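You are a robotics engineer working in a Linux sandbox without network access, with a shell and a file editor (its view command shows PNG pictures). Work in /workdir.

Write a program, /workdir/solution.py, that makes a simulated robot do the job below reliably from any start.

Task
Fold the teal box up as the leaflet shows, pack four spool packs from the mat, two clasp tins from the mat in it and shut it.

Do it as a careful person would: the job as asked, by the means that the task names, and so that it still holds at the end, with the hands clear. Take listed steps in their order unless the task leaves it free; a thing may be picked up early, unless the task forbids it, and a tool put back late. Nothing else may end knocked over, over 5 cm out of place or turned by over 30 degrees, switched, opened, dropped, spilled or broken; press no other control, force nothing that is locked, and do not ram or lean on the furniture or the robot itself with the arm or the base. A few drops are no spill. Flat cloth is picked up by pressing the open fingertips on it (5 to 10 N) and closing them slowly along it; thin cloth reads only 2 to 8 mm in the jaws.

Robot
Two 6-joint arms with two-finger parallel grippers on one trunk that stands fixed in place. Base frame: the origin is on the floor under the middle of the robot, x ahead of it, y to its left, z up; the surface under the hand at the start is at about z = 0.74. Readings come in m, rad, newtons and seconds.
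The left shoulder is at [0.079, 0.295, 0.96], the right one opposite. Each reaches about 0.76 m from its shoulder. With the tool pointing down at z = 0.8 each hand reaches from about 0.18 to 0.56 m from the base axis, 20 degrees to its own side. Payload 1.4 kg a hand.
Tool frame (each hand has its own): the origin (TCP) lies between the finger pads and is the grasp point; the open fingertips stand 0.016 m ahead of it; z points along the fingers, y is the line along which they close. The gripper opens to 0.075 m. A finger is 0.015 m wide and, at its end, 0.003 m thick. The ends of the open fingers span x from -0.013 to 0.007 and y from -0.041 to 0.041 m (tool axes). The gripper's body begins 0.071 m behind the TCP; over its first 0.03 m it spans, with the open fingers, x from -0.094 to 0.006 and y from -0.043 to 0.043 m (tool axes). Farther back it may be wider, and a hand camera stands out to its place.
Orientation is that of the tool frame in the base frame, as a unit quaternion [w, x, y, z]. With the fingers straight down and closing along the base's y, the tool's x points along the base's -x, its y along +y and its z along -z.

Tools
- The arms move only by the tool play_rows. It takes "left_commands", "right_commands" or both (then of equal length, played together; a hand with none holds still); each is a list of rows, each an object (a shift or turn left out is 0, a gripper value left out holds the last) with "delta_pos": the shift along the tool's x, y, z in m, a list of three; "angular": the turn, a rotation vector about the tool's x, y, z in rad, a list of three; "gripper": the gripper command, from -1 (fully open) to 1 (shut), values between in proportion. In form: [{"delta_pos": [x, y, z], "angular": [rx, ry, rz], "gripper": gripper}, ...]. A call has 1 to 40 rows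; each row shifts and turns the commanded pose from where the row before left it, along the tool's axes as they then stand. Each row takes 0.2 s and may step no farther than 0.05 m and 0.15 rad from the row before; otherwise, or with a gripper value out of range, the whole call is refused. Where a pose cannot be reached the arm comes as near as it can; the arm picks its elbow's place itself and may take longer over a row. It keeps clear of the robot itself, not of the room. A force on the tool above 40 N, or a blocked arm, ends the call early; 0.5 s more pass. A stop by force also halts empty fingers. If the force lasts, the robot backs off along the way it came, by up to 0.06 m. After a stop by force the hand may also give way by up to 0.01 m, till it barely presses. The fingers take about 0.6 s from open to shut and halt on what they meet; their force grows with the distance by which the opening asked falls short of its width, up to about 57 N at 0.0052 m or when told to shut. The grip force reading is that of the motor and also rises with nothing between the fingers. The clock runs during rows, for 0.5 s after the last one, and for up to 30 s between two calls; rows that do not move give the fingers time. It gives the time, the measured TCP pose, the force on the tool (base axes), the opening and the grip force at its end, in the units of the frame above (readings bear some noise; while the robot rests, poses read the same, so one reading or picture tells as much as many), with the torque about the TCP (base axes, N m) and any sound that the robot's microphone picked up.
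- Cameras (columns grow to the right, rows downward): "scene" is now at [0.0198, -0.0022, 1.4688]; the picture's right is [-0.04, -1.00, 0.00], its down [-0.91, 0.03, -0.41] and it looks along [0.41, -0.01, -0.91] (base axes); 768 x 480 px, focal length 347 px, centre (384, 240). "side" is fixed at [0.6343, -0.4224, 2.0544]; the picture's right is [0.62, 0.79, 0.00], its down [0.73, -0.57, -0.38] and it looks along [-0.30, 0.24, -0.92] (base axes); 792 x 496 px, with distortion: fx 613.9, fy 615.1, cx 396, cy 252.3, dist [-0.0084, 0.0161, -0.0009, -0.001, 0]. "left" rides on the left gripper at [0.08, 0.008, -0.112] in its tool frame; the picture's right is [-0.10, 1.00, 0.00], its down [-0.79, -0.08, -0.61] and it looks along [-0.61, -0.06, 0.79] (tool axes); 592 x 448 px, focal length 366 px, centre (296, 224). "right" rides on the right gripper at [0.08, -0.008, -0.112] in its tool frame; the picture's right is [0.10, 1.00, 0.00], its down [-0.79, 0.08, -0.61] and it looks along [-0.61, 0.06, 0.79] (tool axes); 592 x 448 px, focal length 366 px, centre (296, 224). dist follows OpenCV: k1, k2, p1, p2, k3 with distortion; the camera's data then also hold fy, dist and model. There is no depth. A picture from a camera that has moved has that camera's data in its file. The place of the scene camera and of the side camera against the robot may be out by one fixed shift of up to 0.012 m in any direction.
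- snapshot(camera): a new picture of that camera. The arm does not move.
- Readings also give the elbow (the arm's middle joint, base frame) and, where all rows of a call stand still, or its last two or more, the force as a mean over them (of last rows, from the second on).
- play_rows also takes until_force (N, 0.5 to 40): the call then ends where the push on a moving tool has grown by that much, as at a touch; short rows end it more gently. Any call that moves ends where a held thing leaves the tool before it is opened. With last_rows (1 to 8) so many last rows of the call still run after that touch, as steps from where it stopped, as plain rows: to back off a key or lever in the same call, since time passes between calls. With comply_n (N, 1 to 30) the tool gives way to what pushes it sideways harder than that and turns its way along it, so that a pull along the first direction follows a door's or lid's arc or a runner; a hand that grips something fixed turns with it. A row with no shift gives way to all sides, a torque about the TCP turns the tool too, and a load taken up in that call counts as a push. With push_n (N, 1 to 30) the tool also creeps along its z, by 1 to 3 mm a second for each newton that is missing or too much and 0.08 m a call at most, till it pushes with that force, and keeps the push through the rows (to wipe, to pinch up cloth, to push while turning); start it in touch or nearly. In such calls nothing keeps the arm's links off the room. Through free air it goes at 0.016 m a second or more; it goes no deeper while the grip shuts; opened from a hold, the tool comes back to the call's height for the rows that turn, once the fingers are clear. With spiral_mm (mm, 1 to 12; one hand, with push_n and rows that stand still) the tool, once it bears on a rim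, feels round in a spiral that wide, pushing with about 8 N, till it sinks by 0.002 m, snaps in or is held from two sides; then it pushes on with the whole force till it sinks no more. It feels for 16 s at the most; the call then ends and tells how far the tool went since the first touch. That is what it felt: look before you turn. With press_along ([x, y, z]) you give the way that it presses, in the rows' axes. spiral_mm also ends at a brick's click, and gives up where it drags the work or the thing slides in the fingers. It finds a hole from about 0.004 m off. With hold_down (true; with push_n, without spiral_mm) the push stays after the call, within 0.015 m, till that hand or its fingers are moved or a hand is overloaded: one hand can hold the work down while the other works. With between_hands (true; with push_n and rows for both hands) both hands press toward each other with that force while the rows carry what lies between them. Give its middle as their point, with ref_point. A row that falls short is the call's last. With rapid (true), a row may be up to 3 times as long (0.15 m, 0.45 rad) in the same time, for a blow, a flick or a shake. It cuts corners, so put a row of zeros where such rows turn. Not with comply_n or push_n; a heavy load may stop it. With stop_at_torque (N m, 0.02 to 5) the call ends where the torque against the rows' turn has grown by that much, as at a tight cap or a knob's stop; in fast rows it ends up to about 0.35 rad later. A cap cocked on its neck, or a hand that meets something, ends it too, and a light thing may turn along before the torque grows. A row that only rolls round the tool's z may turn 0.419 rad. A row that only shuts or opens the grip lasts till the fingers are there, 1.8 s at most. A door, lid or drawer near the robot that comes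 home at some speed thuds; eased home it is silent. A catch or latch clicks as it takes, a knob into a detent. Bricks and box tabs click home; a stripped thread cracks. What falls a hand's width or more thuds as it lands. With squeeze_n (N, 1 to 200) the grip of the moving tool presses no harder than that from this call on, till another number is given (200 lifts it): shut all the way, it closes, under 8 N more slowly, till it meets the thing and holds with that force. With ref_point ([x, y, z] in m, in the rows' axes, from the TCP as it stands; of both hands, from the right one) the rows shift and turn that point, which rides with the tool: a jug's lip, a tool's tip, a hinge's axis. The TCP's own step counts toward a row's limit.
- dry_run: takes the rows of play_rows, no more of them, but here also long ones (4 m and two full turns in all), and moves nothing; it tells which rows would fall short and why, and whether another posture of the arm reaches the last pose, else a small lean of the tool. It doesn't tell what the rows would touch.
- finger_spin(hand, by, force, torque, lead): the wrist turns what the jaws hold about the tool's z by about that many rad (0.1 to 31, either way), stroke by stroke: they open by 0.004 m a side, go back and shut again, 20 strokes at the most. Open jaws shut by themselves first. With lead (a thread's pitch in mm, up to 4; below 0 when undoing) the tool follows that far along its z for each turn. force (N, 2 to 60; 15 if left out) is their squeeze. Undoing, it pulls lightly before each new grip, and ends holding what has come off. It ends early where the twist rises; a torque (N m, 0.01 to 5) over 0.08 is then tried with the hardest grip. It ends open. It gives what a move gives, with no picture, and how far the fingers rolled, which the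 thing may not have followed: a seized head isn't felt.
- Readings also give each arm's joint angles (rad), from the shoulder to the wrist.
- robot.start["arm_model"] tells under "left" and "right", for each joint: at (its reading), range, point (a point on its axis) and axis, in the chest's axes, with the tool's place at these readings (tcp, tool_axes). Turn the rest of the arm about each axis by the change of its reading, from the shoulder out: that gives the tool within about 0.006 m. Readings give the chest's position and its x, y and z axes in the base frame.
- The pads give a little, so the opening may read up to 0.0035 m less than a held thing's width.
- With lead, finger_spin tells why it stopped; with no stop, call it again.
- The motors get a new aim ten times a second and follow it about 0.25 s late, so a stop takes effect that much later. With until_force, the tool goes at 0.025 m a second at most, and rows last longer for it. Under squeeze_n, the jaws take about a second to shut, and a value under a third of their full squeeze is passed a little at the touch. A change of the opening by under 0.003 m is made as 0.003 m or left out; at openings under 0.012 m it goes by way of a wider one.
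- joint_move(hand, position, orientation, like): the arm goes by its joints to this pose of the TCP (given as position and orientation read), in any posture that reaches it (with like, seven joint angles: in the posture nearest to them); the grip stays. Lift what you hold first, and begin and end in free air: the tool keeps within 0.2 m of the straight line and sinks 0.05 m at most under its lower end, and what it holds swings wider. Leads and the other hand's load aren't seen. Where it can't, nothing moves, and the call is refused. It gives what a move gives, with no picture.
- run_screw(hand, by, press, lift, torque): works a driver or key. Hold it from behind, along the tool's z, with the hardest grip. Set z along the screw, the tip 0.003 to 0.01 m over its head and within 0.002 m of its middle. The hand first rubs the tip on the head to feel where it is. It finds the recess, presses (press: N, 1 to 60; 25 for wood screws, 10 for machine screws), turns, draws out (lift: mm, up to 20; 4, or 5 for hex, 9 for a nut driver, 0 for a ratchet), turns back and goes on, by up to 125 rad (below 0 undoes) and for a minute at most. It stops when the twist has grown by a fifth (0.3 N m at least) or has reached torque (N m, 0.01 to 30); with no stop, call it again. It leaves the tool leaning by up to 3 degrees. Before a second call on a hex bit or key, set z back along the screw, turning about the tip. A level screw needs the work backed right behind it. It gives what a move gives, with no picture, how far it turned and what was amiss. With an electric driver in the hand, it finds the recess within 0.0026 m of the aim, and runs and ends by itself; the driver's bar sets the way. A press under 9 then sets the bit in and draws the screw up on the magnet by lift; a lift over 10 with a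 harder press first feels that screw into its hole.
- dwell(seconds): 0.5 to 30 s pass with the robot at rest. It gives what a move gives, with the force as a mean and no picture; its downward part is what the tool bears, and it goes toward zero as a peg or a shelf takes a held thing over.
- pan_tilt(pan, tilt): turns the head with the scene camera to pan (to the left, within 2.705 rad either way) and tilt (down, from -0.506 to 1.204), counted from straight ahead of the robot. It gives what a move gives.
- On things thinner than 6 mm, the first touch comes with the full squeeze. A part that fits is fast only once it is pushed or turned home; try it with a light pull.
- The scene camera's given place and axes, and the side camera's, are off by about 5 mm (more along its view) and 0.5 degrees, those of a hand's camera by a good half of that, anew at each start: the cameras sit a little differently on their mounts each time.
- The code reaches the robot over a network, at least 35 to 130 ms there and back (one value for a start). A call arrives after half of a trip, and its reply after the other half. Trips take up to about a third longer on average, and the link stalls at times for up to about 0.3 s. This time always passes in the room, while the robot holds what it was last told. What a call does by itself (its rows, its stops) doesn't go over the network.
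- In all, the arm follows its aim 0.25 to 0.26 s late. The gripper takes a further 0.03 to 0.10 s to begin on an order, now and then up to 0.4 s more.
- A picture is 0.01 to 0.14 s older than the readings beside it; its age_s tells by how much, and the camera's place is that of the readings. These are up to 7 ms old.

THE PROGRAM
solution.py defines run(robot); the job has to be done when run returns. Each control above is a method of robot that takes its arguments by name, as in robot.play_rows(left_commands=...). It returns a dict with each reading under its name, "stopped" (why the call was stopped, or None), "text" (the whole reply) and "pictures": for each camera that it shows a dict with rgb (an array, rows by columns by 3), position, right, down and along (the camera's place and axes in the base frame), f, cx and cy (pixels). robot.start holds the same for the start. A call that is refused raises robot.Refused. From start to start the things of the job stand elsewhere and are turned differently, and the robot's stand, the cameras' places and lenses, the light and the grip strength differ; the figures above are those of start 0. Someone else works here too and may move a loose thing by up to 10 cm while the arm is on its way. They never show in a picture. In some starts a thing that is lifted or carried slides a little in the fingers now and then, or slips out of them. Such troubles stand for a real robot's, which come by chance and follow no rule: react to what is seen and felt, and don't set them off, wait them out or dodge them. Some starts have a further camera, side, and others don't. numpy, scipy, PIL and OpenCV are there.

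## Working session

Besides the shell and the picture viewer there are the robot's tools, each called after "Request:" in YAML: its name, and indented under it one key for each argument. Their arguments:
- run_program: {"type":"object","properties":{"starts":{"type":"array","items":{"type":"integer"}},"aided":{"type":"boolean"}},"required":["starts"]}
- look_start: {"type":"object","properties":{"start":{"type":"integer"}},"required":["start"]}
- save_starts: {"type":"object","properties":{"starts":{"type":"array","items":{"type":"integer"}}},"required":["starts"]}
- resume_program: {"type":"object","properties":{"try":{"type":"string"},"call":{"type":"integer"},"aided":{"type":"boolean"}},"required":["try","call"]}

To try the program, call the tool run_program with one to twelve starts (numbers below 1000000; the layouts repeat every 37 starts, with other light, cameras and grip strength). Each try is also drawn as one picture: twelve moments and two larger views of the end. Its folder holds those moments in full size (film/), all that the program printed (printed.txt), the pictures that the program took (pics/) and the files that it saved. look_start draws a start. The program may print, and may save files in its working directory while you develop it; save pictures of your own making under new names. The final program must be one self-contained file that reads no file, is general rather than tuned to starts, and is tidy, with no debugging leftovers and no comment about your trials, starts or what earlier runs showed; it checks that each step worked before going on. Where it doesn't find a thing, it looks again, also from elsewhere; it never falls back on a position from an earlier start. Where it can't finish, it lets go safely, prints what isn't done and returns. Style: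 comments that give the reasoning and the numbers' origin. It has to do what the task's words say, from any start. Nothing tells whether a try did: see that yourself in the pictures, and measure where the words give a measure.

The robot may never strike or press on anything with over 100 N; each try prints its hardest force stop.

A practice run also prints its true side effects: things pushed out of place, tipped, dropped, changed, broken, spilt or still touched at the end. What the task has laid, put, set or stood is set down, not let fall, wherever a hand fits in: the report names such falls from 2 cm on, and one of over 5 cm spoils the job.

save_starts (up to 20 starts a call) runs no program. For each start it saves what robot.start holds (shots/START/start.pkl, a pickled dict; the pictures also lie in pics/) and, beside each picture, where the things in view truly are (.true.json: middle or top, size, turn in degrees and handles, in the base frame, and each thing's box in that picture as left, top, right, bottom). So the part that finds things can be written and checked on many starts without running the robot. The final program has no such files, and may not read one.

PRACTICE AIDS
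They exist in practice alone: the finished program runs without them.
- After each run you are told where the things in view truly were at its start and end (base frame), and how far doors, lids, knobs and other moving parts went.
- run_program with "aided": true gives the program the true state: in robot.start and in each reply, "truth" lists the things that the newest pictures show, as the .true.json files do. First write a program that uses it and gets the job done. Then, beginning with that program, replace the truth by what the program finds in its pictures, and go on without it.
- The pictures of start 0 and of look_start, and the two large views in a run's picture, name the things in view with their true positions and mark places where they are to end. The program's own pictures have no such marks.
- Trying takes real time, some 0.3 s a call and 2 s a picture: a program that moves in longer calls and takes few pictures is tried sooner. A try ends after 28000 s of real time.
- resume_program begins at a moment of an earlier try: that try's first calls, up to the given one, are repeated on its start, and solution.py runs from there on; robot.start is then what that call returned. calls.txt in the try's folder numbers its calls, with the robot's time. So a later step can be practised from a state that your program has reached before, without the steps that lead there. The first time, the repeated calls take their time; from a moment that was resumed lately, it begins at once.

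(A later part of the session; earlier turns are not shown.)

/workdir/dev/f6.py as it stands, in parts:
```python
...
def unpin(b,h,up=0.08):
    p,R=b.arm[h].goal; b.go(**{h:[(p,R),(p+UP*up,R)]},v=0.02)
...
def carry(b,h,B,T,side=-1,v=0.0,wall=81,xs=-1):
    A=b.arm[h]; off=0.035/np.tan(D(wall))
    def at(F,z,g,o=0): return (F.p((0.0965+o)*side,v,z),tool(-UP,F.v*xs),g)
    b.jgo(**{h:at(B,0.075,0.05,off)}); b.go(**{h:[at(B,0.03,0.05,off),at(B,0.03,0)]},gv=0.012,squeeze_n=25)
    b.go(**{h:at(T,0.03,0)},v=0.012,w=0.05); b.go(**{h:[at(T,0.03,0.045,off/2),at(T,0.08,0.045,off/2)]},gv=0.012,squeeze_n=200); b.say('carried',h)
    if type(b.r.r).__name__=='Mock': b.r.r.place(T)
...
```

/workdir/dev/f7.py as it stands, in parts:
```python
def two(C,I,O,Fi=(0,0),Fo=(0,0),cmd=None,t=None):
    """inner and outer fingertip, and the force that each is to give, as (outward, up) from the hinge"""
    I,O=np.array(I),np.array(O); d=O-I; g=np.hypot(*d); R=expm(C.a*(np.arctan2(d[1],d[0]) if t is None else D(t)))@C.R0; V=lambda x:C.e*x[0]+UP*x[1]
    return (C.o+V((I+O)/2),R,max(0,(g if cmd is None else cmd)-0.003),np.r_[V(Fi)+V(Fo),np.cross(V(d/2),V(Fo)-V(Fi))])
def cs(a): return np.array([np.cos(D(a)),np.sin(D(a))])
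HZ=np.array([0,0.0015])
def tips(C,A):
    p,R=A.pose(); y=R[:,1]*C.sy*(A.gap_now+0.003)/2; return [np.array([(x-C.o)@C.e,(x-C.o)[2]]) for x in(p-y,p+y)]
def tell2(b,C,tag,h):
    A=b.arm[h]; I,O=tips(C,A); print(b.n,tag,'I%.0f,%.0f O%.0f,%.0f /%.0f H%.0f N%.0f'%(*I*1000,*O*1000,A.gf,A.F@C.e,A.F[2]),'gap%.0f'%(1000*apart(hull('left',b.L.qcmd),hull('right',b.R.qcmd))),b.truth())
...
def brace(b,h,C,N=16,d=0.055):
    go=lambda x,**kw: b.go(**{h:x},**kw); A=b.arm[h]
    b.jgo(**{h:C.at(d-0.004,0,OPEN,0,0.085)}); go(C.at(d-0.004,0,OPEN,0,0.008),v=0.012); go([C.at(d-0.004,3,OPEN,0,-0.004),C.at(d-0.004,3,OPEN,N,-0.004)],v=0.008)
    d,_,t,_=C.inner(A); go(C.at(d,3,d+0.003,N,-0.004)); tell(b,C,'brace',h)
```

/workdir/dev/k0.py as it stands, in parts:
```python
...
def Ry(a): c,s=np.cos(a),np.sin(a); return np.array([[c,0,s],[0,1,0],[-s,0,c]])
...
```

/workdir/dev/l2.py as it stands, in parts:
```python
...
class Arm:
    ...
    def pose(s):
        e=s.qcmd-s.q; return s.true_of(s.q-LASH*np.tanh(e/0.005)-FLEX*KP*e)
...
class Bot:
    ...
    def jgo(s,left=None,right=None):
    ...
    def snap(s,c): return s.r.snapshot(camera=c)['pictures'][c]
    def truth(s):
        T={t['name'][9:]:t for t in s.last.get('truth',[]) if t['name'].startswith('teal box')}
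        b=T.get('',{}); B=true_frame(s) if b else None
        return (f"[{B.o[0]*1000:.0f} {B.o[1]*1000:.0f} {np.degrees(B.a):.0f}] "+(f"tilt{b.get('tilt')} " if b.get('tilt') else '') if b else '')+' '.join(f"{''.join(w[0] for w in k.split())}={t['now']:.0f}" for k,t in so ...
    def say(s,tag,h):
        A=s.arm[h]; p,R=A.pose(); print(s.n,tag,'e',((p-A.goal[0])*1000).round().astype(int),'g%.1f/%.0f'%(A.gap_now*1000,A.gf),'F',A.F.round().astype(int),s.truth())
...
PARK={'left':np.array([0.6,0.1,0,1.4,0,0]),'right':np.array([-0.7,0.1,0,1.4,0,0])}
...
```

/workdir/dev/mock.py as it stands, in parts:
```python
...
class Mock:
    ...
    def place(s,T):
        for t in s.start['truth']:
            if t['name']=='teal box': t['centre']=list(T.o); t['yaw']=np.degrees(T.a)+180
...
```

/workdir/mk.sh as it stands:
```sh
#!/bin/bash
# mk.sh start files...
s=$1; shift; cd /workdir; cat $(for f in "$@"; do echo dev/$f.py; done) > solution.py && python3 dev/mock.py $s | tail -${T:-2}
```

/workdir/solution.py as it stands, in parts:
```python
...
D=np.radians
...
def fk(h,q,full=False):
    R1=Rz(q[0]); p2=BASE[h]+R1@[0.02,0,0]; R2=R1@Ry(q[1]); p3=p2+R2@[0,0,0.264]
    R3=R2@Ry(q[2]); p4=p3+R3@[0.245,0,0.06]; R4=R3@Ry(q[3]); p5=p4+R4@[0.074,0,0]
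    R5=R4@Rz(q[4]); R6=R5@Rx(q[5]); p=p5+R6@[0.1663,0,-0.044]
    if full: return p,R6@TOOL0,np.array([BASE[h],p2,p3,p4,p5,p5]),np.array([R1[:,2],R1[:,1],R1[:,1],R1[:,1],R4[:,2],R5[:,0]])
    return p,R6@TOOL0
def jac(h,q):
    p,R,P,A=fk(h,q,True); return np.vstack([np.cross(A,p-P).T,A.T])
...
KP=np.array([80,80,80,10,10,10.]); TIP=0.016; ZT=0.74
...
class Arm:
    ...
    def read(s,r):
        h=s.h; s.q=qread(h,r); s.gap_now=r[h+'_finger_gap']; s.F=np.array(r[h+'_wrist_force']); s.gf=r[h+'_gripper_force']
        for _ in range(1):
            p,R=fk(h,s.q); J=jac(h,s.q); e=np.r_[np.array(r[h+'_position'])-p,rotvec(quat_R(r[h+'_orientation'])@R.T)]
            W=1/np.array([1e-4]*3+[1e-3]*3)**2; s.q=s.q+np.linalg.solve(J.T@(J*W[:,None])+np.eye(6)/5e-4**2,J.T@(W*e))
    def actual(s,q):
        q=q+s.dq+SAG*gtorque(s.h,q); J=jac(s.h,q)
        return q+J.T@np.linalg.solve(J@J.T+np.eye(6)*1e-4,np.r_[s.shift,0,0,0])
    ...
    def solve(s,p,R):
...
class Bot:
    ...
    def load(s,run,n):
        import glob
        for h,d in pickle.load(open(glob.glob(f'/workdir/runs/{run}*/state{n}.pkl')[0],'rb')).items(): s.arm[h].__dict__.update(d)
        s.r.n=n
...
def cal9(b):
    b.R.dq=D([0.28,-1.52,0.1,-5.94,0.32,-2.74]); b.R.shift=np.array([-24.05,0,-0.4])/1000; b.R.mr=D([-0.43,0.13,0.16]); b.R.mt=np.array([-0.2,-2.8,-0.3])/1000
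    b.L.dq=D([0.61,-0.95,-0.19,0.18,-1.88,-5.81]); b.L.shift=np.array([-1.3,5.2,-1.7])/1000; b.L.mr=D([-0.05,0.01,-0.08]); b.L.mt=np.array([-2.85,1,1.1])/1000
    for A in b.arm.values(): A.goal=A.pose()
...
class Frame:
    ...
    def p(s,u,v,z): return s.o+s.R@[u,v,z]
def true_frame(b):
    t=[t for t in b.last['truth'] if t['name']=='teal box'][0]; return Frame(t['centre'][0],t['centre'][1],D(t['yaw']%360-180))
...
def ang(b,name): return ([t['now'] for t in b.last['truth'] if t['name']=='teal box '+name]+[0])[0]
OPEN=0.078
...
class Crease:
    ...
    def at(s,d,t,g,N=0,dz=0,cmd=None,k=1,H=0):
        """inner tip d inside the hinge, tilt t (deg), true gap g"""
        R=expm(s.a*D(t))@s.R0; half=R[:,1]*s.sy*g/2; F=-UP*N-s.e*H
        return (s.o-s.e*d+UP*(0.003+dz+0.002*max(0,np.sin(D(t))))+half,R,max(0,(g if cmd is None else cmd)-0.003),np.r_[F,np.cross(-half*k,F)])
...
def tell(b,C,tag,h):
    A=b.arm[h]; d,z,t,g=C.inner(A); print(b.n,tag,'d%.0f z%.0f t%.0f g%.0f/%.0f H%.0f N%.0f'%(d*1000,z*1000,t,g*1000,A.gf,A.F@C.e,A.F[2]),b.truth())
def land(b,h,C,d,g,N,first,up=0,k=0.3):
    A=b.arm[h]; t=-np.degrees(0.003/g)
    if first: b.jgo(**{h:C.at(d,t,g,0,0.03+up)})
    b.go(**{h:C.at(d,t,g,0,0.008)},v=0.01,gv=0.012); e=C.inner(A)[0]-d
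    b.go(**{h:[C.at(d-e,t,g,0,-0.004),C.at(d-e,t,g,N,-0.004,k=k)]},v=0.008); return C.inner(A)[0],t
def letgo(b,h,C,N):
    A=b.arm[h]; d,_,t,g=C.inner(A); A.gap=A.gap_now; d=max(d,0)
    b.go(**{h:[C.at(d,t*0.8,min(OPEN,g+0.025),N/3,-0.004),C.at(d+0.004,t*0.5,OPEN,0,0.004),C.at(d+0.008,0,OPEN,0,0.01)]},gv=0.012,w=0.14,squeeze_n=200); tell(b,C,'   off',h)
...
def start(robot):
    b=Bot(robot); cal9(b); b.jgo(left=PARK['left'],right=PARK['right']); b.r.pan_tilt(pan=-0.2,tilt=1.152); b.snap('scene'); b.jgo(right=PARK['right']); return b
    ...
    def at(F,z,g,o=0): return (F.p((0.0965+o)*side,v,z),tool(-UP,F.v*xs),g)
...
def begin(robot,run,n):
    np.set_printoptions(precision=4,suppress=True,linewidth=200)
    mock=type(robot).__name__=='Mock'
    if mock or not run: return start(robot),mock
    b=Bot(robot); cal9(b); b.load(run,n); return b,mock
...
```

```bash
cd /workdir; cat dev/mock.py; ls runs/077_start9 runs/075_start9/pics runs/074_start9/pics; cat dev/m0.py
```

```text
# kinematic stand-in for the robot: catches unreachable poses and typos before a real try
import sys,pickle,json,glob,copy,numpy as np
ns={}; exec(open('/workdir/dev/k0.py').read(),ns)
class Mock:
    class Refused(Exception): pass
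    def __init__(s,n):
        s.start=pickle.load(open(f'/workdir/shots/{n}/start.pkl','rb')); th={}
        for f in glob.glob(f'/workdir/shots/{n}/pics/*.true.json'):
            for t in json.load(open(f))['things']: th[t['name'],tuple(t.get('centre',t.get('top',[])))]=t
        s.start['truth']=list(th.values()); s.r=dict(s.start); s.n=0; s.rows=0
        s.pose={h:[np.array(s.r[h+'_position']),ns['quat_R'](s.r[h+'_orientation'])] for h in('left','right')}
    def play_rows(s,**kw):
        s.n+=1
        for h in('left','right'):
            for row in kw.get(h+'_commands') or []:
                p,R=s.pose[h]; s.pose[h]=[p+R@row['delta_pos'],R@ns['expm'](row['angular'])]; s.r[h+'_finger_gap']=(1-row['gripper'])*0.0375
            p,R=s.pose[h]; q=ns['ik'](h,p,R); k=1 if h=='right' else -1
            s.r[h+'_position']=p.tolist(); s.r[h+'_orientation']=np.roll(ns['Rot'].from_matrix(R).as_quat(),1).tolist()
            s.r[h+'_joint angles']=[k*q[0],q[1],0,q[2]+np.pi/2,q[3],-k*q[4]+np.pi/2,k*q[5]]
        s.r['stopped']=None; s.r['pictures']={}; return dict(s.r)
    def place(s,T):
        for t in s.start['truth']:
            if t['name']=='teal box': t['centre']=list(T.o); t['yaw']=np.degrees(T.a)+180
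    def snapshot(s,camera): return {'pictures':s.start['pictures']}
    def pan_tilt(s,**k): return dict(s.r)
    def dwell(s,**k): return dict(s.r)
if __name__=='__main__':
    import runpy,os; os.makedirs('/tmp/mock',exist_ok=True); os.chdir('/tmp/mock')
    m=Mock(int(sys.argv[1])); G={}; exec(compile(open('/workdir/solution.py').read().replace('+s.bias+push','+s.bias').replace('FRIC=np.array(','FRIC=0*np.array('),'solution.py','exec'),G); G['run'](m); print('calls',m.n)
runs/075_start9/pics:
351_left.json
351_left.png

runs/077_start9:
calls.txt
film
film.png
pics
printed.txt
solution.py
state285.pkl
state286.pkl
state287.pkl
state288.pkl
state289.pkl
state290.pkl
state291.pkl
state292.pkl
state293.pkl
state294.pkl
state295.pkl
state296.pkl
state297.pkl
state298.pkl
state300.pkl
exec(open('/workdir/dev/k0.py').read())
np.set_printoptions(precision=4,suppress=True,linewidth=200)
HALF=np.array([(0.0355,0.1973),(0.038,0.2002),(0.069,0.2002),(0.071,0.1973),(0.0906,0.1973),(0.0935,0.1463),(0.0935,0.1400),(0.098,0.1400),(0.098,0.092),(0.0965,0.0845),(0.0995,0.0845),(0.0995,0.1424),(0.1375,0.1424),(0.1475,0.124),(0.1475,0.0835),(0.1495,0.0835),
 (0.1495,-0.0835),(0.1475,-0.0835),(0.1475,-0.124),(0.1375,-0.1424),(0.0995,-0.1424),(0.0995,-0.0845),(0.0965,-0.0845),(0.0965,-0.14),(0.093,-0.14),(0.093,-0.146),(0.101,-0.1474),(0.110,-0.153),(0.1194,-0.164),(0.1367,-0.1946),(0.1367,-0.2778),(0.093,-0.295),(0.093,-0.303),(0.0876,-0.303),(0.0757,-0.3473)])
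OUT=np.vstack([HALF,HALF[::-1]*[-1,1]])
SLOTS=[np.array([(s*0.035,0.0772),(s*0.0715,0.0772),(s*0.0715,0.082),(s*0.035,0.082)])[::-s] for s in (1,-1)]
def cam_R(c): return np.array([c['right'],c['down'],c['along']]).T
def project(c,P,R=None,t=None):
    R=cam_R(c) if R is None else R; t=c['position'] if t is None else t
    X=(P-t)@R; z=np.maximum(X[...,2],1e-3); return np.stack([c['cx']-0.5+c['f']*X[...,0]/z,c['cy']-0.5+c['f']*X[...,1]/z],-1)
def tealness(rgb):
    a=rgb.astype(np.float32); return (a[...,1]+a[...,2])/2-a[...,0]
def toworld(uv,pose,z=0.743):
    c,s=np.cos(pose[2]),np.sin(pose[2]); return np.c_[pose[0]+c*uv[:,0]-s*uv[:,1],pose[1]+s*uv[:,0]+c*uv[:,1],np.full(len(uv),z)]
def samples(polys,step=0.004):
    P=[];N=[];I=[]
    for k,poly in enumerate(polys):
        for i in range(len(poly)):
            a,b=poly[i],poly[(i+1)%len(poly)]; L=np.linalg.norm(b-a); n=int(L/step)
            for j in range(n):
                P.append(a+(b-a)*(j+.5)/n); d=(b-a)/L; N.append([-d[1],d[0]]); I.append((k,i))
    return np.array(P),np.array(N),np.array(I)
def search(T,V,px,nrm,rng,thr=8):
    s=np.arange(-rng-3,rng+3.01,0.5); X=px[:,None]+nrm[:,None]*s[None,:,None]; X=X.astype(np.float32)
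    t=cv2.remap(T,X[...,0],X[...,1],cv2.INTER_LINEAR,borderValue=np.nan); v=cv2.remap(V,X[...,0],X[...,1],cv2.INTER_LINEAR)
    g=np.nan_to_num(t[:,4:-8]-t[:,8:-4],nan=0); g=np.where(v[:,12:]>0,g,0); ss=s[6:-6]
    k=np.argmax(g*np.exp(-(ss/rng)**2*0.5),1).clip(1,len(ss)-2); i=np.arange(len(k)); a,b,c=g[i,k-1],g[i,k],g[i,k+1]
    off=ss[k]+0.5*np.clip(0.5*(a-c)/np.minimum(a-2*b+c,-1e-6),-1,1)
    return off,b>thr
def fitcam(c,pose,P2,N2,R=None,t=None,ranges=(40,40,25,15,8,4,3,3)):
    T=cv2.GaussianBlur(tealness(c['rgb']),(0,0),0.7); V=((c['rgb'][...,0]>95)|(T>15)).astype(np.float32)
    R=cam_R(c) if R is None else R; u,_,vt=np.linalg.svd(R); R=u@vt; t=c['position'].copy() if t is None else t
    P=toworld(P2,pose); Pn=toworld(P2+N2*1e-4,pose); Pt=toworld(P2+N2[:,::-1]*[1,-1]*1e-4,pose); x=np.zeros(6); R0,t0=R,t
    for rg in ranges:
        px=project(c,P,R,t); tn=project(c,Pt,R,t)-px; n=tn[:,::-1]*[1,-1]; n/=np.linalg.norm(n,axis=1)[:,None]; n*=np.sign(((project(c,Pn,R,t)-px)*n).sum(1))[:,None]
        off,ok=search(T,V,px.clip(-1000,2000),n,rg); ok&=((P-t)@R)[:,2]>0.02
        tg=px+n*off[:,None]
        for it in range(5):
            f=lambda x:((project(c,P,R0@expm(x[:3]),t0+x[3:])-tg)*n).sum(1)
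            r=f(x); J=np.array([(f(x+np.eye(6)[i]*1e-5)-r)/1e-5 for i in range(6)]).T
            sg=max(0.5,rg/4); w=ok/(1+(r/sg)**2)/sg**2*0.2; L=np.diag(1/np.array([.06]*3+[.015]*3)**2)
            Hh=J.T@(J*w[:,None])+L; x=x-np.linalg.solve(Hh,J.T@(w*r)+L@x)
        R,t=R0@expm(x[:3]),t0+x[3:]
    r=f(x); return R,t,r,ok,np.linalg.inv(Hh),tgls: cannot access 'runs/074_start9/pics': No such file or directory
```

```bash
cd /workdir; cat > dev/f9.py <<'EOF'
def valley(b,h,C,th0,top,first=False,N=14,S=12,H=3,dd=-0.002,over=0.002,parts=1):
    go=lambda x,**kw: b.go(**{h:x},**kw); z=-0.004; out=C.L*np.cos(D(th0)); g0=min(OPEN,C.L+0.018+dd)
    d,t0=land(b,h,C,dd+0.008,g0,6,first,C.L*np.sin(D(th0))); g=out+dd; cmd=g-over
    go([C.at(dd+0.002,t0,g+0.003,6,z,k=0.6,H=1),C.at(dd,t0,g,N,z,cmd=cmd,H=H)]+[C.at(dd,t0,g,N,z,cmd=cmd,H=H)]*2,gv=0.0045,squeeze_n=S); tell(b,C,'shut',h)
    d,_,_,g=C.inner(b.arm[h]); W=[C.at(d,t,g,N,z,cmd=cmd,H=H) for t in np.linspace(t0,top,int(top/3)+2)[1:]]
    for w in np.array_split(np.arange(len(W)),parts):
        go([W[i] for i in w],gv=1,squeeze_n=S); tell(b,C,' valley',h)
    go([W[-1]]*6,gv=1,squeeze_n=S); letgo(b,h,C,N)
EOF
cat > dev/e39.py <<'EOF'
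def run(robot):
    b,mock=begin(robot,'037',4); h='right'; A=b.R
    def inner(): B=true_frame(b); return Crease(B.p(0,0.1396,0),B.v,-B.u,0.0577,12)
    tot=lambda: ang(b,'inner wall')+ang(b,'wall top')
    for k in range(3):
        valley(b,h,inner(),tot(),38,first=k==0,N=19,S=13,dd=0.006,over=0.004,parts=5)
        if tot()>18 or mock: break
EOF
ls runs/037_start9/; grep -n "def run" -A12 runs/059_start9/solution.py | head -30; ./mk.sh 9 k0 l2 f6 f7 f8 f9 e39
```

```text
calls.txt
film
film.png
pics
printed.txt
solution.py
state1.pkl
state10.pkl
state11.pkl
state12.pkl
state13.pkl
state14.pkl
state15.pkl
state16.pkl
state17.pkl
state18.pkl
state19.pkl
state20.pkl
state21.pkl
state22.pkl
state23.pkl
state24.pkl
state25.pkl
state26.pkl
state27.pkl
state28.pkl
state29.pkl
state30.pkl
state31.pkl
state32.pkl
state33.pkl
state34.pkl
state35.pkl
state36.pkl
state37.pkl
state38.pkl
state39.pkl
state4.pkl
state5.pkl
state6.pkl
state7.pkl
state8.pkl
state9.pkl
271:def run(robot):
272-    b,mock=begin(robot,'057',56); h='right'; A=b.R
273-    if mock: b.r.r.place(Frame(0.369,-0.150,0))
274-    def far(): B=true_frame(b); return Crease(B.p(0.0965,0,0),B.u,-B.v,0.053)
275-    def wing(s): B=true_frame(b); return Crease(B.p(0.092*s,-0.235,0),B.u*s,-B.v,0.0447)
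276-    erect(b,h,far(),17,46,dbg=4,first=mock)
277-    for s,name in((1,'left lid wing'),(-1,'right lid wing')):
278-        crack(b,h,wing(s)); tm=most(A,wing(s),45); print('tmax',tm)
279-        valley(b,h,wing(s),ang(b,name) or 8,min(tm,40)); erect(b,h,wing(s),ang(b,name) or 20,tm,dbg=5)
15    off d11 z13 t-0 g78/0 H-0 N0 [397 -143 7] 
calls 13
```

Request:
resume_program:
  try: "037_start9"
  call: 4
  aided: true

```text
start 9: the program ran to its end; ended at 66 s after 31 calls; force stops 0; side effects: none; picture: runs/078_start9/film.png
truly, at the start (base frame, m): teal box middle [0.397, -0.143, 0.741], turned -173.0 degrees; spool pack middle [0.456, 0.171, 0.759], turned -85.0 degrees; teal box inside top [0.397, -0.145, 0.743], turned -173.0 degrees; spool pack middle [0.368, 0.173, 0.759], turned -96.0 degrees; spool pack middle [0.371, 0.267, 0.759], turned -87.0 degrees; spool pack middle [0.459, 0.265, 0.759], turned -93.0 degrees; clasp tin middle [0.544, 0.169, 0.756], turned -91.0 degrees; clasp tin middle [0.547, 0.263, 0.756], turned -91.0 degrees; teal box right front ear middle [0.262, -0.046, 0.741], turned to -0.0 degrees (shut 90.0, open 0.0); teal box wall top middle [0.38, -0.001, 0.741], turned to -0.0 degrees (shut 90.0, open 0.0); teal box front wall middle [0.384, -0.03, 0.741], turned to -0.0 degrees (shut 90.0, open 0.0); teal box inner wall middle [0.377, 0.028, 0.741], turned to -0.0 degrees (shut 90.0, open 0.0); teal box right side middle [0.275, -0.157, 0.741], turned to 0.0 degrees (shut 90.0, open 0.0); mat middle [0.457, 0.218, 0.742], turned -91.0 degrees; teal box right back ear middle [0.288, -0.269, 0.741], turned to 0.0 degrees (shut 90.0, open 0.0); teal box left front ear middle [0.506, -0.017, 0.741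], turned to -0.0 degrees (shut 90.0, open 0.0)
truly, at the end (base frame, m): teal box middle [0.397, -0.14, 0.742], turned -174.0 degrees; spool pack middle [0.456, 0.171, 0.759], turned -85.0 degrees; teal box inside top [0.397, -0.142, 0.743], turned -174.0 degrees; spool pack middle [0.368, 0.173, 0.759], turned -96.0 degrees; spool pack middle [0.371, 0.267, 0.759], turned -87.0 degrees; spool pack middle [0.459, 0.265, 0.759], turned -93.0 degrees; clasp tin middle [0.544, 0.169, 0.756], turned -91.0 degrees; clasp tin middle [0.547, 0.263, 0.756], turned -91.0 degrees; teal box inner wall middle [0.377, 0.031, 0.744], turned to -1.0 degrees (shut 90.0, open 0.0); teal box wall top middle [0.381, 0.002, 0.742], turned to 4.7 degrees (shut 90.0, open 0.0); teal box front wall middle [0.384, -0.028, 0.742], turned to -0.0 degrees (shut 90.0, open 0.0); teal box right front ear middle [0.262, -0.042, 0.742], turned to 0.1 degrees (shut 90.0, open 0.0); teal box left front ear middle [0.506, -0.015, 0.742], turned to 0.0 degrees (shut 90.0, open 0.0); teal box right side middle [0.274, -0.154, 0.742], turned to 0.0 degrees (shut 90.0, open 0.0); mat middle [0.457, 0.218, 0.742], turned -91.0 degrees; teal box left side middle [0.519, -0.127, 0.742], turned to 0.0 degrees (shut 90.0, open 0.0)
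truly, parts that move: teal box right front ear turns from 90 (shut) to 0 (open) degrees: -0 at the start, -0 to 0.1 on the way, 0.1 at the end; teal box wall top turns from 90 (shut) to 0 (open) degrees: -0 at the start, -0 to 20.3 on the way, 4.7 at the end; teal box front wall turns from 90 (shut) to 0 (open) degrees: -0 at the start, -0.2 to -0 on the way, -0 at the end; teal box inner wall turns from 90 (shut) to 0 (open) degrees: -0 at the start, -1.4 to 14.3 on the way, -1 at the end; teal box right side turns from 90 (shut) to 0 (open) degrees: 0 at the start, 0 to 0 on the way, 0 at the end; teal box right back ear turns from 90 (shut) to 0 (open) degrees: 0 at the start, 0 to 0 on the way, 0 at the end; teal box left front ear turns from 90 (shut) to 0 (open) degrees: -0 at the start, -0 to -0 on the way, 0 at the end; teal box right lid wing turns from 90 (shut) to 0 (open) degrees: 0 at the start, 0 to 0 on the way, 0 at the end
8 shut d1 z5 t-2 g61/7 H-2 N22 [397 -143 7] 
9  valley d3 z4 t7 g61/5 H7 N19 [397 -143 7] iw=5 wt=6
10  valley d2 z5 t16 g60/3 H6 N15 [397 -143 7] iw=10 wt=11
11  valley d1 z5 t26 g59/0 H5 N15 [397 -143 7] 
12  valley d2 z5 t32 g59/0 H5 N13 [397 -143 7] 
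13  valley d2 z5 t38 g59/0 H4 N12 [397 -143 7] 
15    off d7 z15 t0 g78/0 H-6 N2 [397 -143 7] 
18 shut d3 z5 t-2 g65/8 H2 N22 [397 -141 6] 
19  valley d3 z4 t7 g64/10 H7 N18 [397 -141 6] iw=5 wt=6
20  valley d1 z5 t17 g62/7 H5 N14 [397 -141 6] iw=10 wt=11
21  valley d1 z5 t26 g61/3 H5 N12 [397 -141 6] iw=14 wt=17
22  valley d1 z5 t32 g59/0 H5 N12 [397 -141 6] wt=4
23  valley d1 z5 t38 g59/0 H5 N10 [397 -141 6] wt=4
25    off d7 z15 t0 g78/0 H-7 N1 [397 -141 6] wt=4
28 shut d1 z5 t-2 g61/5 H2 N22 [397 -140 6] wt=4
29  valley d2 z4 t7 g61/5 H7 N19 [397 -140 6] iw=3 wt=10
30  valley d1 z5 t16 g60/3 H6 N16 [397 -140 6] iw=8 wt=15
31  valley d1 z6 t26 g60/1 H4 N14 [397 -140 6] iw=12 wt=20
32  valley d1 z5 t32 g59/0 H4 N13 [397 -140 6] wt=5
33  valley d1 z5 t38 g59/0 H5 N12 [397 -140 6] wt=5
35    off d7 z15 t0 g78/0 H-8 N1 [397 -140 6] wt=5
```

```bash
cd /workdir; cat > dev/e39.py <<'EOF'
def run(robot):
    b,mock=begin(robot,'037',4); h='right'; A=b.R
    def inner(): B=true_frame(b); return Crease(B.p(0,0.1396,0),B.v,-B.u,0.0577,12)
    tot=lambda: ang(b,'inner wall')+ang(b,'wall top')
    for k in range(3):
        valley(b,h,inner(),tot(),42,first=k==0,N=21,S=13,dd=0.008,over=0.011,parts=6)
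        if tot()>18 or mock: break
EOF
./mk.sh 9 k0 l2 f6 f7 f8 f9 e39
```

```text
16    off d10 z13 t-0 g78/0 H-0 N0 [397 -143 7] 
calls 14
```

Request:
resume_program:
  try: "037_start9"
  call: 4
  aided: true

```text
start 9: the program ran to its end; ended at 52 s after 23 calls; force stops 0; side effects: none; picture: runs/079_start9/film.png
truly, at the start (base frame, m): teal box middle [0.397, -0.143, 0.741], turned -173.0 degrees; spool pack middle [0.456, 0.171, 0.759], turned -85.0 degrees; teal box inside top [0.397, -0.145, 0.743], turned -173.0 degrees; spool pack middle [0.368, 0.173, 0.759], turned -96.0 degrees; spool pack middle [0.371, 0.267, 0.759], turned -87.0 degrees; spool pack middle [0.459, 0.265, 0.759], turned -93.0 degrees; clasp tin middle [0.544, 0.169, 0.756], turned -91.0 degrees; clasp tin middle [0.547, 0.263, 0.756], turned -91.0 degrees; teal box right front ear middle [0.262, -0.046, 0.741], turned to -0.0 degrees (shut 90.0, open 0.0); teal box wall top middle [0.38, -0.001, 0.741], turned to -0.0 degrees (shut 90.0, open 0.0); teal box front wall middle [0.384, -0.03, 0.741], turned to -0.0 degrees (shut 90.0, open 0.0); teal box inner wall middle [0.377, 0.028, 0.741], turned to -0.0 degrees (shut 90.0, open 0.0); teal box right side middle [0.275, -0.157, 0.741], turned to 0.0 degrees (shut 90.0, open 0.0); mat middle [0.457, 0.218, 0.742], turned -91.0 degrees; teal box right back ear middle [0.288, -0.269, 0.741], turned to 0.0 degrees (shut 90.0, open 0.0); teal box left front ear middle [0.506, -0.017, 0.741], turned to -0.0 degrees (shut 90.0, open 0.0)
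truly, at the end (base frame, m): teal box middle [0.398, -0.147, 0.742], turned -173.0 degrees; spool pack middle [0.456, 0.171, 0.759], turned -85.0 degrees; teal box inside top [0.398, -0.149, 0.743], turned -173.0 degrees; spool pack middle [0.368, 0.173, 0.759], turned -96.0 degrees; spool pack middle [0.371, 0.267, 0.759], turned -87.0 degrees; spool pack middle [0.459, 0.265, 0.759], turned -93.0 degrees; clasp tin middle [0.544, 0.169, 0.756], turned -91.0 degrees; clasp tin middle [0.547, 0.263, 0.756], turned -91.0 degrees; teal box inner wall middle [0.378, 0.022, 0.753], turned to 25.2 degrees (shut 90.0, open 0.0); teal box wall top middle [0.381, -0.005, 0.742], turned to 0.8 degrees (shut 90.0, open 0.0); teal box front wall middle [0.385, -0.035, 0.742], turned to -0.1 degrees (shut 90.0, open 0.0); teal box right front ear middle [0.263, -0.049, 0.742], turned to 0.0 degrees (shut 90.0, open 0.0); teal box left front ear middle [0.507, -0.021, 0.742], turned to 0.0 degrees (shut 90.0, open 0.0); teal box right side middle [0.275, -0.161, 0.742], turned to 0.0 degrees (shut 90.0, open 0.0); mat middle [0.457, 0.218, 0.742], turned -91.0 degrees; teal box left side middle [0.52, -0.133, 0.742], turned to 0.0 degrees (shut 90.0, open 0.0)
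truly, parts that move: teal box right front ear turns from 90 (shut) to 0 (open) degrees: -0 at the start, -0 to -0 on the way, 0 at the end; teal box wall top turns from 90 (shut) to 0 (open) degrees: -0 at the start, -0 to 12.9 on the way, 0.8 at the end; teal box front wall turns from 90 (shut) to 0 (open) degrees: -0 at the start, -0.2 to -0 on the way, -0.1 at the end; teal box inner wall turns from 90 (shut) to 0 (open) degrees: -0 at the start, -0.2 to 53.3 on the way, 25.2 at the end; teal box right side turns from 90 (shut) to 0 (open) degrees: 0 at the start, 0 to 0 on the way, 0 at the end; teal box right back ear turns from 90 (shut) to 0 (open) degrees: 0 at the start, 0 to 0 on the way, 0 at the end; teal box left front ear turns from 90 (shut) to 0 (open) degrees: -0 at the start, -0 to -0 on the way, 0 at the end; teal box right lid wing turns from 90 (shut) to 0 (open) degrees: 0 at the start, 0 to 0 on the way, 0 at the end
8 shut d1 z5 t-2 g60/10 H-2 N23 [397 -144 7] 
9  valley d2 z4 t7 g59/13 H6 N19 [397 -144 7] iw=5 wt=5
10  valley d1 z5 t15 g58/8 H6 N16 [397 -144 7] iw=10 wt=10
11  valley d-1 z5 t25 g56/8 H5 N13 [397 -144 7] iw=16 wt=13
12  valley d-1 z5 t31 g56/7 H5 N13 [397 -144 7] iw=22 wt=13
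13  valley d-1 z5 t36 g56/5 H5 N12 [397 -144 7] iw=28 wt=13
14  valley d-1 z5 t43 g55/3 H3 N19 [397 -144 7] iw=36 wt=13
16    off d5 z14 t0 g78/0 H-7 N2 [397 -145 7] iw=14
19 shut d6 z5 t-2 g62/8 H3 N24 [398 -146 7] iw=14
20  valley d6 z4 t7 g60/9 H6 N19 [398 -146 7] iw=22 wt=3
21  valley d-1 z5 t17 g54/9 H6 N16 [398 -147 7] iw=29 wt=6
22  valley d-1 z5 t25 g54/6 H5 N13 [398 -147 7] iw=36 wt=8
23  valley d-1 z5 t31 g53/5 H5 N13 [398 -147 7] iw=41 wt=9
24  valley d-1 z5 t37 g53/2 H5 N12 [398 -147 7] iw=47 wt=10
25  valley d-0 z5 t43 g53/1 H3 N18 [398 -147 7] iw=53 wt=10
27    off d4 z15 t0 g78/0 H-8 N2 [398 -147 7] iw=25
```

```bash
cd /workdir; cat > dev/e39.py <<'EOF'
def run(robot):
    b,mock=begin(robot,'037',4); h='right'; A=b.R; A.cap=0.1
    def inner(): B=true_frame(b); return Crease(B.p(0,0.1396,0),B.v,-B.u,0.0577,12)
    tot=lambda: ang(b,'inner wall')+ang(b,'wall top')
    for k in range(2):
        valley(b,h,inner(),tot(),42,first=k==0,N=21,S=12,H=8,dd=0.010,over=0.009,parts=6)
        if tot()>18 or mock: break
EOF
./mk.sh 9 k0 l2 f6 f7 f8 f9 e39; python3 - <<'EOF'
src=open('/workdir/solution.py').read(); exec(src)
import pickle
r=pickle.load(open('/workdir/shots/9/start.pkl','rb')); b=Bot.__new__(Bot); b.arm={h:Arm(h,r) for h in('left','right')}; b.L=b.arm['left']; b.R=b.arm['right']; cal9(b)
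B=Frame(0.397,-0.143,D(7)); C=Crease(B.p(0,0.1396,0),B.v,-B.u,0.0577,12); A=b.R
for t in(0,10,20,30,42):
    p,R,g,w=C.at(0.005,t,0.062,21,-0.004,H=8); q=A.solve(p,R); qa=A.actual(q); Rr=fk('right',qa)[1]
    push=jac('right',qa).T@np.r_[w[:3],w[3:]+np.cross(Rr[:,2]*TIP,w[:3])]*(1/KP+FLEX); tw=jac('right',q)@push
    print(t,np.degrees(q).round(),np.degrees(push).round(1),np.linalg.norm(tw[:3]).round(3),np.linalg.norm(tw[3:]).round(3))
EOF
```

```text
16    off d13 z13 t-0 g78/0 H-0 N0 [397 -143 7] 
calls 14
0 [ 43.  55. -15.  46.  -7.  38.] [-2.   7.   4.8  6.5 -4.5 -1.4] 0.111 0.333
10 [39. 50. -4. 35.  1. 37.] [-2.   6.9  5.1  9.5 -8.1 -2.4] 0.129 0.402
20 [36. 46.  4. 25. 11. 36.] [ -2.    6.8   5.1  11.7 -11.5  -3.4] 0.143 0.454
30 [32. 44. 11. 16. 20. 36.] [ -2.    6.7   5.   13.  -14.5  -4.3] 0.15 0.486
42 [27. 44. 18.  4. 32. 37.] [ -2.    6.5   4.7  13.6 -17.2  -5.1] 0.149 0.5
```

```bash
cd /workdir
cat > dev/f9.py <<'EOF'
def handover(b,CR,CL,top=104,N=17,S=12,H=3,T=-50,M=0.22):
    go=lambda x,**kw: b.go(right=x,**kw); z=-0.004; C=CR; g0=OPEN
    def under(th,r,k=1): O=HZ+r*cs(th)+0.003*cs(th-90); return two(CL,O-0.0015*cs(T),O+0.0015*cs(T),Fo=k*M/r*cs(th+90))
    free=lambda x,z:two(CL,np.array([x,z])-0.0015*cs(T),np.array([x,z])+0.0015*cs(T))
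    b.jgo(left=free(0.12,0.07))
    d,t0=land(b,'right',C,g0-C.L-0.007,g0,N,True); cmd=C.L+0.003
    go([C.at(d,t0,g0,N,z,k=0.3,cmd=cmd,H=H)]*3,gv=0.005,squeeze_n=S); tell(b,C,'shut','right')
    d,_,_,g=C.inner(b.R); go([C.at(d,t,g,N,z,cmd=cmd,H=H) for t in np.arange(t0+1,17,1.5)],gv=1,squeeze_n=S); tell(b,C,' crack','right')
    b.go(left=[free(0.075,0.02),free(0.066,0.008)]); tell2(b,CL,'down','left')
    b.go(left=[free(0.055,0.008),under(25,0.046,0.5)],v=0.008); tell2(b,CL,'under','left')
    d,_,t,g=C.inner(b.R); b.go(right=C.at(d+0.004,8,OPEN,N,z),left=under(35,0.044),squeeze_n=200,v=0.008); tell2(b,CL,'take','left'); tell(b,C,' pin','right')
    for a in(50,70,90,top):
        b.go(left=[under(x,0.04) for x in np.linspace(a-14,a,3)]); tell2(b,CL,'sweep%d'%a,'left')
    b.go(left=[under(top,0.04)]*15); b.go(left=[under(80,0.04,0.5),under(55,0.045,0),free(0.07,0.05),free(0.10,0.10)]); tell2(b,CL,'off','left')
    d=C.inner(b.R)[0]; go([C.at(d,0,OPEN,0,0.002),C.at(d,0,OPEN,0,0.08)])
def hoist(b,h,C,iw,top=55,M=0.2):
    go=lambda x,**kw: b.go(**{h:x},**kw)
    def at(th,t,r,g,k=0):
        c=HZ+0.0531*cs(th); m=c+r*cs(90+t); return two(C,m-cs(t)*g/2,m+cs(t)*g/2,*[k*M/0.12*cs(th+90)]*2)
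    t0=iw-90; r=0.032; b.jgo(**{h:at(0,t0,0.095,0.045)}); go([at(0,t0,r,0.045),at(0,t0,r,0.003),at(0,t0,r,0.003)],gv=0.01,squeeze_n=30); tell2(b,C,'grip',h)
    W=[at(th,t0+th*0.8,r,0.003,1) for th in np.linspace(0,top,10)]; go(W+[W[-1]]*8); tell2(b,C,'hoist',h)
    t1=t0+top*0.45; go([at(top*0.45,t1,r,0.003),at(top*0.45,t1,r,0.045),at(top*0.45,t1,0.085,0.045)],gv=0.012,squeeze_n=200); tell2(b,C,'  off',h)
def unbrace(b,h,C):
    d=C.inner(b.arm[h])[0]; R=C.R0@Ry(D(-8)); p=C.at(d,0,OPEN,0,0.004)[0]; b.go(**{h:[C.at(d,0,OPEN,0,-0.002),(p,R,OPEN),(p+UP*0.07-R[:,2]*[1,1,0]*0.03,R,OPEN),(p+UP*0.08-R[:,2]*[1,1,0]*0.15,R,OPEN)]},gv=0.012); b.say('unbraced',h)
def tuck(b,h,C,th0,M=0.18,T=-50):
    A=b.arm[h]; go=lambda x,**kw: b.go(**{h:x},**kw)
    def under(th,r):
        O=HZ+r*cs(th)+0.0015*cs(th-90); return two(C,O-OPEN*cs(T),O,Fo=(-M/r*np.sin(D(th)),0))
    c=HZ+0.0531*cs(th0); O=np.array([c[0]+0.015,max(0.006,c[1]-0.018)]); far=lambda O:two(C,O-OPEN*cs(T),O)
    b.jgo(**{h:far(O+[0.03,0.09])}); go([far(O+[0.02,0.03]),far(O),far(O-[0.03,0])]); tell2(b,C,'under',h)
    go([under(th,0.040) for th in np.linspace(max(40,th0+10),86,7)]); tell2(b,C,'raise',h); dz=0
    for be,FW,f in((-30,87,0),(-15,87,2),(0,88,4),(15,89,6),(30,90,7),(45,90,7),(60,90,7),(75,90,7)):
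        top=HZ+0.0531*cs(FW)-0.0067*cs(min(be,5)); I=top-np.interp(be,(0,56),(0.030,0.034))*cs(be)+0.0015*cs(90+be); t=np.interp(be,(-25,0,30,60,90),(T,-38,-24,-12,-3))
        n=cs(FW-90); O=I+cs(t)*((HZ-I)@n+0.0015)/(cs(t)@n); Fi=f*cs(be-90); Fo=max(0,(M-(I[0]*Fi[1]-I[1]*Fi[0]))/max(0.03,O[1]))
        W=two(C,I,O,Fi,-Fo*n*np.interp(be,(0,55),(1,0.7))+[0,dz]); go(W,gv=0.007); tell2(b,C,'tuck%d (%.0f,%.0f %.0f,%.0f) dz%.1f'%(be,*I*1000,*O*1000,dz),h)
        dz=np.clip(dz+150*(O-tips(C,A)[1])[1],-6,2)
    p,R=A.pose(); go([(p,R,W[2],-UP*3)]*2); tell2(b,C,'ease',h)
    W=two(C,(-0.010,0.019),(0.001,0.019),cmd=0.003); go([W[:3]+(-UP*3,)]*5,squeeze_n=200); tell2(b,C,'squeeze',h); b.snap(h)
    p,R=W[:2]; go([(p,R,0.075),(p+UP*0.08,R,0.075)],gv=0.008); tell2(b,C,'off',h); b.snap(h)
EOF
cat > dev/e40.py <<'EOF'
def run(robot):
    b,mock=begin(robot,'070',237); h='right'; A=b.R
    if mock: b.r.r.place(Frame(0.400,-0.223,D(9)))
    else: unpin(b,'left')
    b.jgo(left=PARK['left'])
    tot=lambda: ang(b,'inner wall')+ang(b,'wall top')
    b.jgo(right=(b.R.goal[0]+UP*0.02,b.R.goal[1]))
    carry(b,'right',true_frame(b),Frame(0.39,-0.15,D(5)),wall=81); B=true_frame(b)
    handover(b,Crease(B.p(-0.054,0.1396,0),B.v,-B.u,0.0606,20),Crease(B.p(0.03,0.1396,0),B.v,-B.u,0.0577,0)); a=tot(); B=true_frame(b)
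    C=Crease(B.p(-0.0965,-0.035,0),-B.u,-B.v,0.053,24); brace(b,'right',C)
    def front(): B=true_frame(b); return Crease(B.p(0,0.0865,0),B.v,-B.u,0.0598,20)
    hoist(b,'left',front(),a or 58)
    tuck(b,'left',front(),ang(b,'front wall') or 25)
    unbrace(b,'right',C); b.jgo(right=PARK['right'],left=PARK['left']); b.snap('scene'); b.jgo(right=PARK['right']); print(b.n,b.truth())
EOF
T=40 ./mk.sh 9 k0 l2 f6 f7 f8 f9 e40
```

```text
10 carried e [0 1 0] g45.0/0 F [0 0 0] [400 -223 9] 
15 shut d3 z-1 t-2 g64/0 H-0 N0 [390 -150 5] 
16  crack d4 z-0 t17 g64/0 H-0 N0 [390 -150 5] 
17 down I64,9 O66,7 /0 H1 N0 gap91 [390 -150 5] 
18 under I41,19 O43,17 /0 H1 N0 gap78 [390 -150 5] 
19 take I36,25 O38,23 /0 H1 N0 gap63 [390 -150 5] 
19  pin d7 z-1 t8 g78/0 H-0 N0 [390 -150 5] 
20 sweep50 I26,31 O28,29 /0 H1 N0 gap55 [390 -150 5] 
21 sweep70 I15,39 O17,37 /0 H1 N0 gap46 [390 -150 5] 
22 sweep90 I1,42 O3,40 /0 H1 N0 gap35 [390 -150 5] 
23 sweep104 I-9,42 O-7,40 /0 H1 N0 gap27 [390 -150 5] 
25 off I100,101 O102,99 /0 H1 N0 gap82 [390 -150 5] 
30 brace d51 z-1 t3 g54/0 H1 N0 [390 -150 5] 
32 grip I68,29 O70,28 /0 H1 N0 gap180 [390 -150 5] 
33 hoist I22,76 O25,76 /0 H1 N0 gap7 [390 -150 5] 
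34   off I38,111 O82,105 /0 H1 N0 gap117 [390 -150 5] 
36 under I-18,65 O33,6 /0 H1 N0 gap127 [390 -150 5] 
37 raise I-47,101 O4,41 /0 H1 N0 gap87 [390 -150 5] 
38 tuck-30 (-28,74 3,37) dz0.0 I-27,74 O4,37 /0 H1 N0 gap103 [390 -150 5] 
39 tuck-15 (-32,65 3,30) dz0.0 I-33,65 O2,30 /0 H1 N0 gap102 [390 -150 5] 
40 tuck0 (-35,56 2,27) dz0.1 I-35,56 O2,27 /0 H1 N0 gap103 [390 -150 5] 
41 tuck15 (-36,47 2,25) dz0.1 I-37,47 O1,24 /0 H1 N0 gap102 [390 -150 5] 
42 tuck30 (-35,39 2,23) dz0.2 I-36,39 O1,23 /0 H1 N0 gap86 [390 -150 5] 
43 tuck45 (-31,32 1,21) dz0.2 I-32,31 O1,21 /0 H1 N0 gap69 [390 -150 5] 
44 tuck60 (-25,25 2,20) dz0.3 I-25,25 O1,19 /0 H1 N0 gap52 [390 -150 5] 
45 tuck75 (-17,22 2,19) dz0.3 I-17,21 O1,19 /0 H1 N0 gap42 [390 -150 5] 
46 ease I-18,21 O1,19 /0 H1 N0 gap41 [390 -150 5] 
47 squeeze I-6,19 O-3,19 /0 H1 N0 gap23 [390 -150 5] 
49 off I-44,99 O34,99 /0 H1 N0 gap27 [390 -150 5] 
51 unbraced e [ 0 -1  0] g75.0/0 F [0 0 0] [390 -150 5] 
54 [390 -150 5] 
calls 49
```

```bash
cd /workdir; sed -i 's/t0+th\*0.8,r/t0+th*0.55,r/' dev/f9.py; T=40 ./mk.sh 9 k0 l2 f6 f7 f8 f9 e40 | grep -E "hoist|calls"
```

```text
33 hoist I29,77 O32,77 /0 H1 N0 gap61 [390 -150 5] 
calls 49
```

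Request:
resume_program:
  try: "070_start9"
  call: 237
  aided: true

```text
start 9: the program ran to its end; ended at 767 s after 52 calls; force stops 0; side effects: none; picture: runs/080_start9/film.png
truly, at the start (base frame, m): teal box middle [0.397, -0.143, 0.741], turned -173.0 degrees; spool pack middle [0.456, 0.171, 0.759], turned -85.0 degrees; teal box inside top [0.397, -0.145, 0.743], turned -173.0 degrees; spool pack middle [0.368, 0.173, 0.759], turned -96.0 degrees; spool pack middle [0.371, 0.267, 0.759], turned -87.0 degrees; spool pack middle [0.459, 0.265, 0.759], turned -93.0 degrees; clasp tin middle [0.544, 0.169, 0.756], turned -91.0 degrees; clasp tin middle [0.547, 0.263, 0.756], turned -91.0 degrees; teal box right front ear middle [0.262, -0.046, 0.741], turned to -0.0 degrees (shut 90.0, open 0.0); teal box wall top middle [0.38, -0.001, 0.741], turned to -0.0 degrees (shut 90.0, open 0.0); teal box front wall middle [0.384, -0.03, 0.741], turned to -0.0 degrees (shut 90.0, open 0.0); teal box inner wall middle [0.377, 0.028, 0.741], turned to -0.0 degrees (shut 90.0, open 0.0); teal box right side middle [0.275, -0.157, 0.741], turned to 0.0 degrees (shut 90.0, open 0.0); mat middle [0.457, 0.218, 0.742], turned -91.0 degrees; teal box right back ear middle [0.288, -0.269, 0.741], turned to 0.0 degrees (shut 90.0, open 0.0); teal box left front ear middle [0.506, -0.017, 0.741], turned to -0.0 degrees (shut 90.0, open 0.0)
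truly, at the end (base frame, m): teal box middle [0.377, -0.169, 0.741], turned 179.0 degrees; spool pack middle [0.456, 0.171, 0.759], turned -85.0 degrees; teal box inside top [0.377, -0.171, 0.743], turned 179.0 degrees; spool pack middle [0.368, 0.173, 0.759], turned -96.0 degrees; spool pack middle [0.371, 0.267, 0.759], turned -87.0 degrees; spool pack middle [0.459, 0.265, 0.759], turned -93.0 degrees; clasp tin middle [0.544, 0.169, 0.756], turned -91.0 degrees; clasp tin middle [0.547, 0.263, 0.756], turned -91.0 degrees; teal box right lid wing middle [0.282, -0.392, 0.762], turned to 92.0 degrees (shut 90.0, open 0.0); teal box lid flap middle [0.372, -0.494, 0.742], turned to 0.3 degrees (shut 90.0, open 0.0); teal box lid middle [0.373, -0.39, 0.741], turned to -0.0 degrees (shut 90.0, open 0.0); teal box left lid wing middle [0.466, -0.395, 0.762], turned to 87.3 degrees (shut 90.0, open 0.0); teal box right back ear middle [0.304, -0.251, 0.772], turned to 89.2 degrees (shut 90.0, open 0.0); teal box back wall middle [0.375, -0.282, 0.741], turned to -0.0 degrees (shut 90.0, open 0.0); teal box left back ear middle [0.444, -0.254, 0.769], turned to 88.7 degrees (shut 90.0, open 0.0); mat middle [0.457, 0.218, 0.742], turned -91.0 degrees
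truly, parts that move: teal box right front ear turns from 90 (shut) to 0 (open) degrees: -0 at the start, -0 to 89.1 on the way, 85.9 at the end; teal box wall top turns from 90 (shut) to 0 (open) degrees: -0 at the start, -0.3 to 79.6 on the way, 48.2 at the end; teal box front wall turns from 90 (shut) to 0 (open) degrees: -0 at the start, -0.2 to 60.5 on the way, 35.4 at the end; teal box inner wall turns from 90 (shut) to 0 (open) degrees: -0 at the start, -3.3 to 14.2 on the way, 1.9 at the end; teal box right side turns from 90 (shut) to 0 (open) degrees: 0 at the start, 0 to 89.8 on the way, 81.3 at the end; teal box right back ear turns from 90 (shut) to 0 (open) degrees: 0 at the start, 0 to 89.5 on the way, 89.2 at the end; teal box left front ear turns from 90 (shut) to 0 (open) degrees: -0 at the start, -0 to 87.9 on the way, 87.6 at the end; teal box left side turns from 90 (shut) to 0 (open) degrees: 87.7 at the start, 87.5 to 87.7 on the way, 87.5 at the end
-7 gap33 [377 -159 0] iw=14 lfe=88 ls=88 rfe=72 rs=81 wt=36
255 sweep70 I9,43 O10,41 /40 H4 N-6 gap21 [375 -160 -1] iw=14 lfe=88 ls=88 rfe=72 rs=81 wt=51
256 sweep90 I-4,45 O-2,43 /41 H8 N1 gap12 [375 -160 -1] iw=14 lfe=88 ls=88 rfe=72 rs=81 wt=66
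257 sweep104 I-14,46 O-12,44 /41 H8 N4 gap7 [375 -160 -1] iw=14 lfe=88 ls=88 rfe=72 rs=81 wt=78
259 off I97,101 O99,99 /41 H-2 N-6 gap59 [375 -161 -1] lfe=88 ls=88 rfe=72 rs=81 wt=44
264 brace d45 z4 t4 g49/0 H4 N22 [375 -159 -1] lbe=89 rbe=89 rfe=72 rs=90 wt=43
266 grip I72,27 O75,23 /33 H4 N4 gap196 [376 -159 -1] lfe=88 rbe=89 rfe=72 rs=90 wt=44
267 hoist I43,70 O48,69 /32 H9 N-3 gap115 [375 -159 -1] fw=43 iw=-2 lfe=88 rbe=89 rfe=85 rs=89 wt=36
268   off I55,110 O97,94 /0 H-1 N-5 gap188 [375 -159 -1] fw=19 lfe=88 rbe=89 rfe=85 rs=89 wt=44
270 under I-14,66 O37,7 /0 H5 N4 gap139 [375 -159 -1] fw=21 lfe=88 rbe=89 rfe=85 rs=89 wt=43
271 raise I-32,77 O22,21 /0 H11 N-0 gap82 [375 -159 -1] fw=47 lfe=88 rbe=89 rfe=86 rs=89 wt=43
272 tuck-30 (-28,74 3,37) dz0.0 I-15,62 O17,27 /4 H6 N4 gap96 [376 -161 -1] fw=60 iw=-3 lfe=88 rbe=89 rfe=87 rs=89 wt=27
273 tuck-15 (-32,65 3,30) dz1.4 I-21,54 O15,21 /2 H10 N3 gap100 [376 -161 -1] fw=56 lfe=88 rbe=89 rfe=87 rs=89 wt=34
274 tuck0 (-35,56 2,27) dz2.0 I-25,45 O14,17 /1 H7 N2 gap117 [376 -161 -1] fw=51 lfe=88 rbe=89 rfe=87 rs=89 wt=43
275 tuck15 (-36,47 2,25) dz2.0 I-17,28 O23,8 /0 H8 N4 gap116 [376 -161 -1] fw=45 iw=3 lfe=88 rbe=89 rfe=86 rs=89 wt=56
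   ! 276 stopped in row 3 (left hand): the held thing left the tool; the commanded pose is now the measured one
277 tuck30 (-35,39 2,23) dz2.0 I-10,18 O27,7 /10 H5 N4 gap95 [376 -161 -1] fw=44 iw=4 lfe=88 rbe=89 rfe=86 rs=89 wt=64
278 tuck45 (-31,32 1,21) dz2.0 I-11,19 O26,11 /32 H9 N3 gap76 [376 -161 -1] fw=50 iw=4 lfe=88 rbe=89 rfe=87 rs=89 wt=61
279 tuck60 (-25,25 2,20) dz2.0 I-11,19 O26,14 /50 H11 N2 gap57 [376 -161 -1] fw=56 iw=4 lfe=88 rbe=89 rfe=87 rs=89 wt=60
280 tuck75 (-17,22 2,19) dz2.0 I-11,20 O26,17 /50 H11 N2 gap44 [376 -161 -1] fw=60 iw=3 lfe=88 rbe=89 rfe=88 rs=90 wt=58
281 ease I0,17 O36,16 /46 H-3 N3 gap64 [376 -161 -1] fw=51 iw=4 lfe=88 rbe=89 rfe=87 rs=90 wt=64
282 squeeze I-2,15 O35,18 /48 H13 N4 gap28 [376 -160 -1] fw=57 iw=4 lfe=88 rbe=89 rfe=87 rs=90 wt=67
284 off I-37,88 O41,91 /0 H2 N-4 gap49 [376 -160 -1] fw=41 iw=2 lfe=88 rbe=89 rfe=86 rs=90 wt=48
286 unbraced e [-3  1  0] g74.8/0 F [-6  3 -1] [377 -169 -1] fw=35 iw=2 lfe=88 rbe=89 rfe=86 rlw=92 rs=81 wt=48
289 [377 -169 -1] lbe=89 llw=87 rbe=89 rlw=92
```

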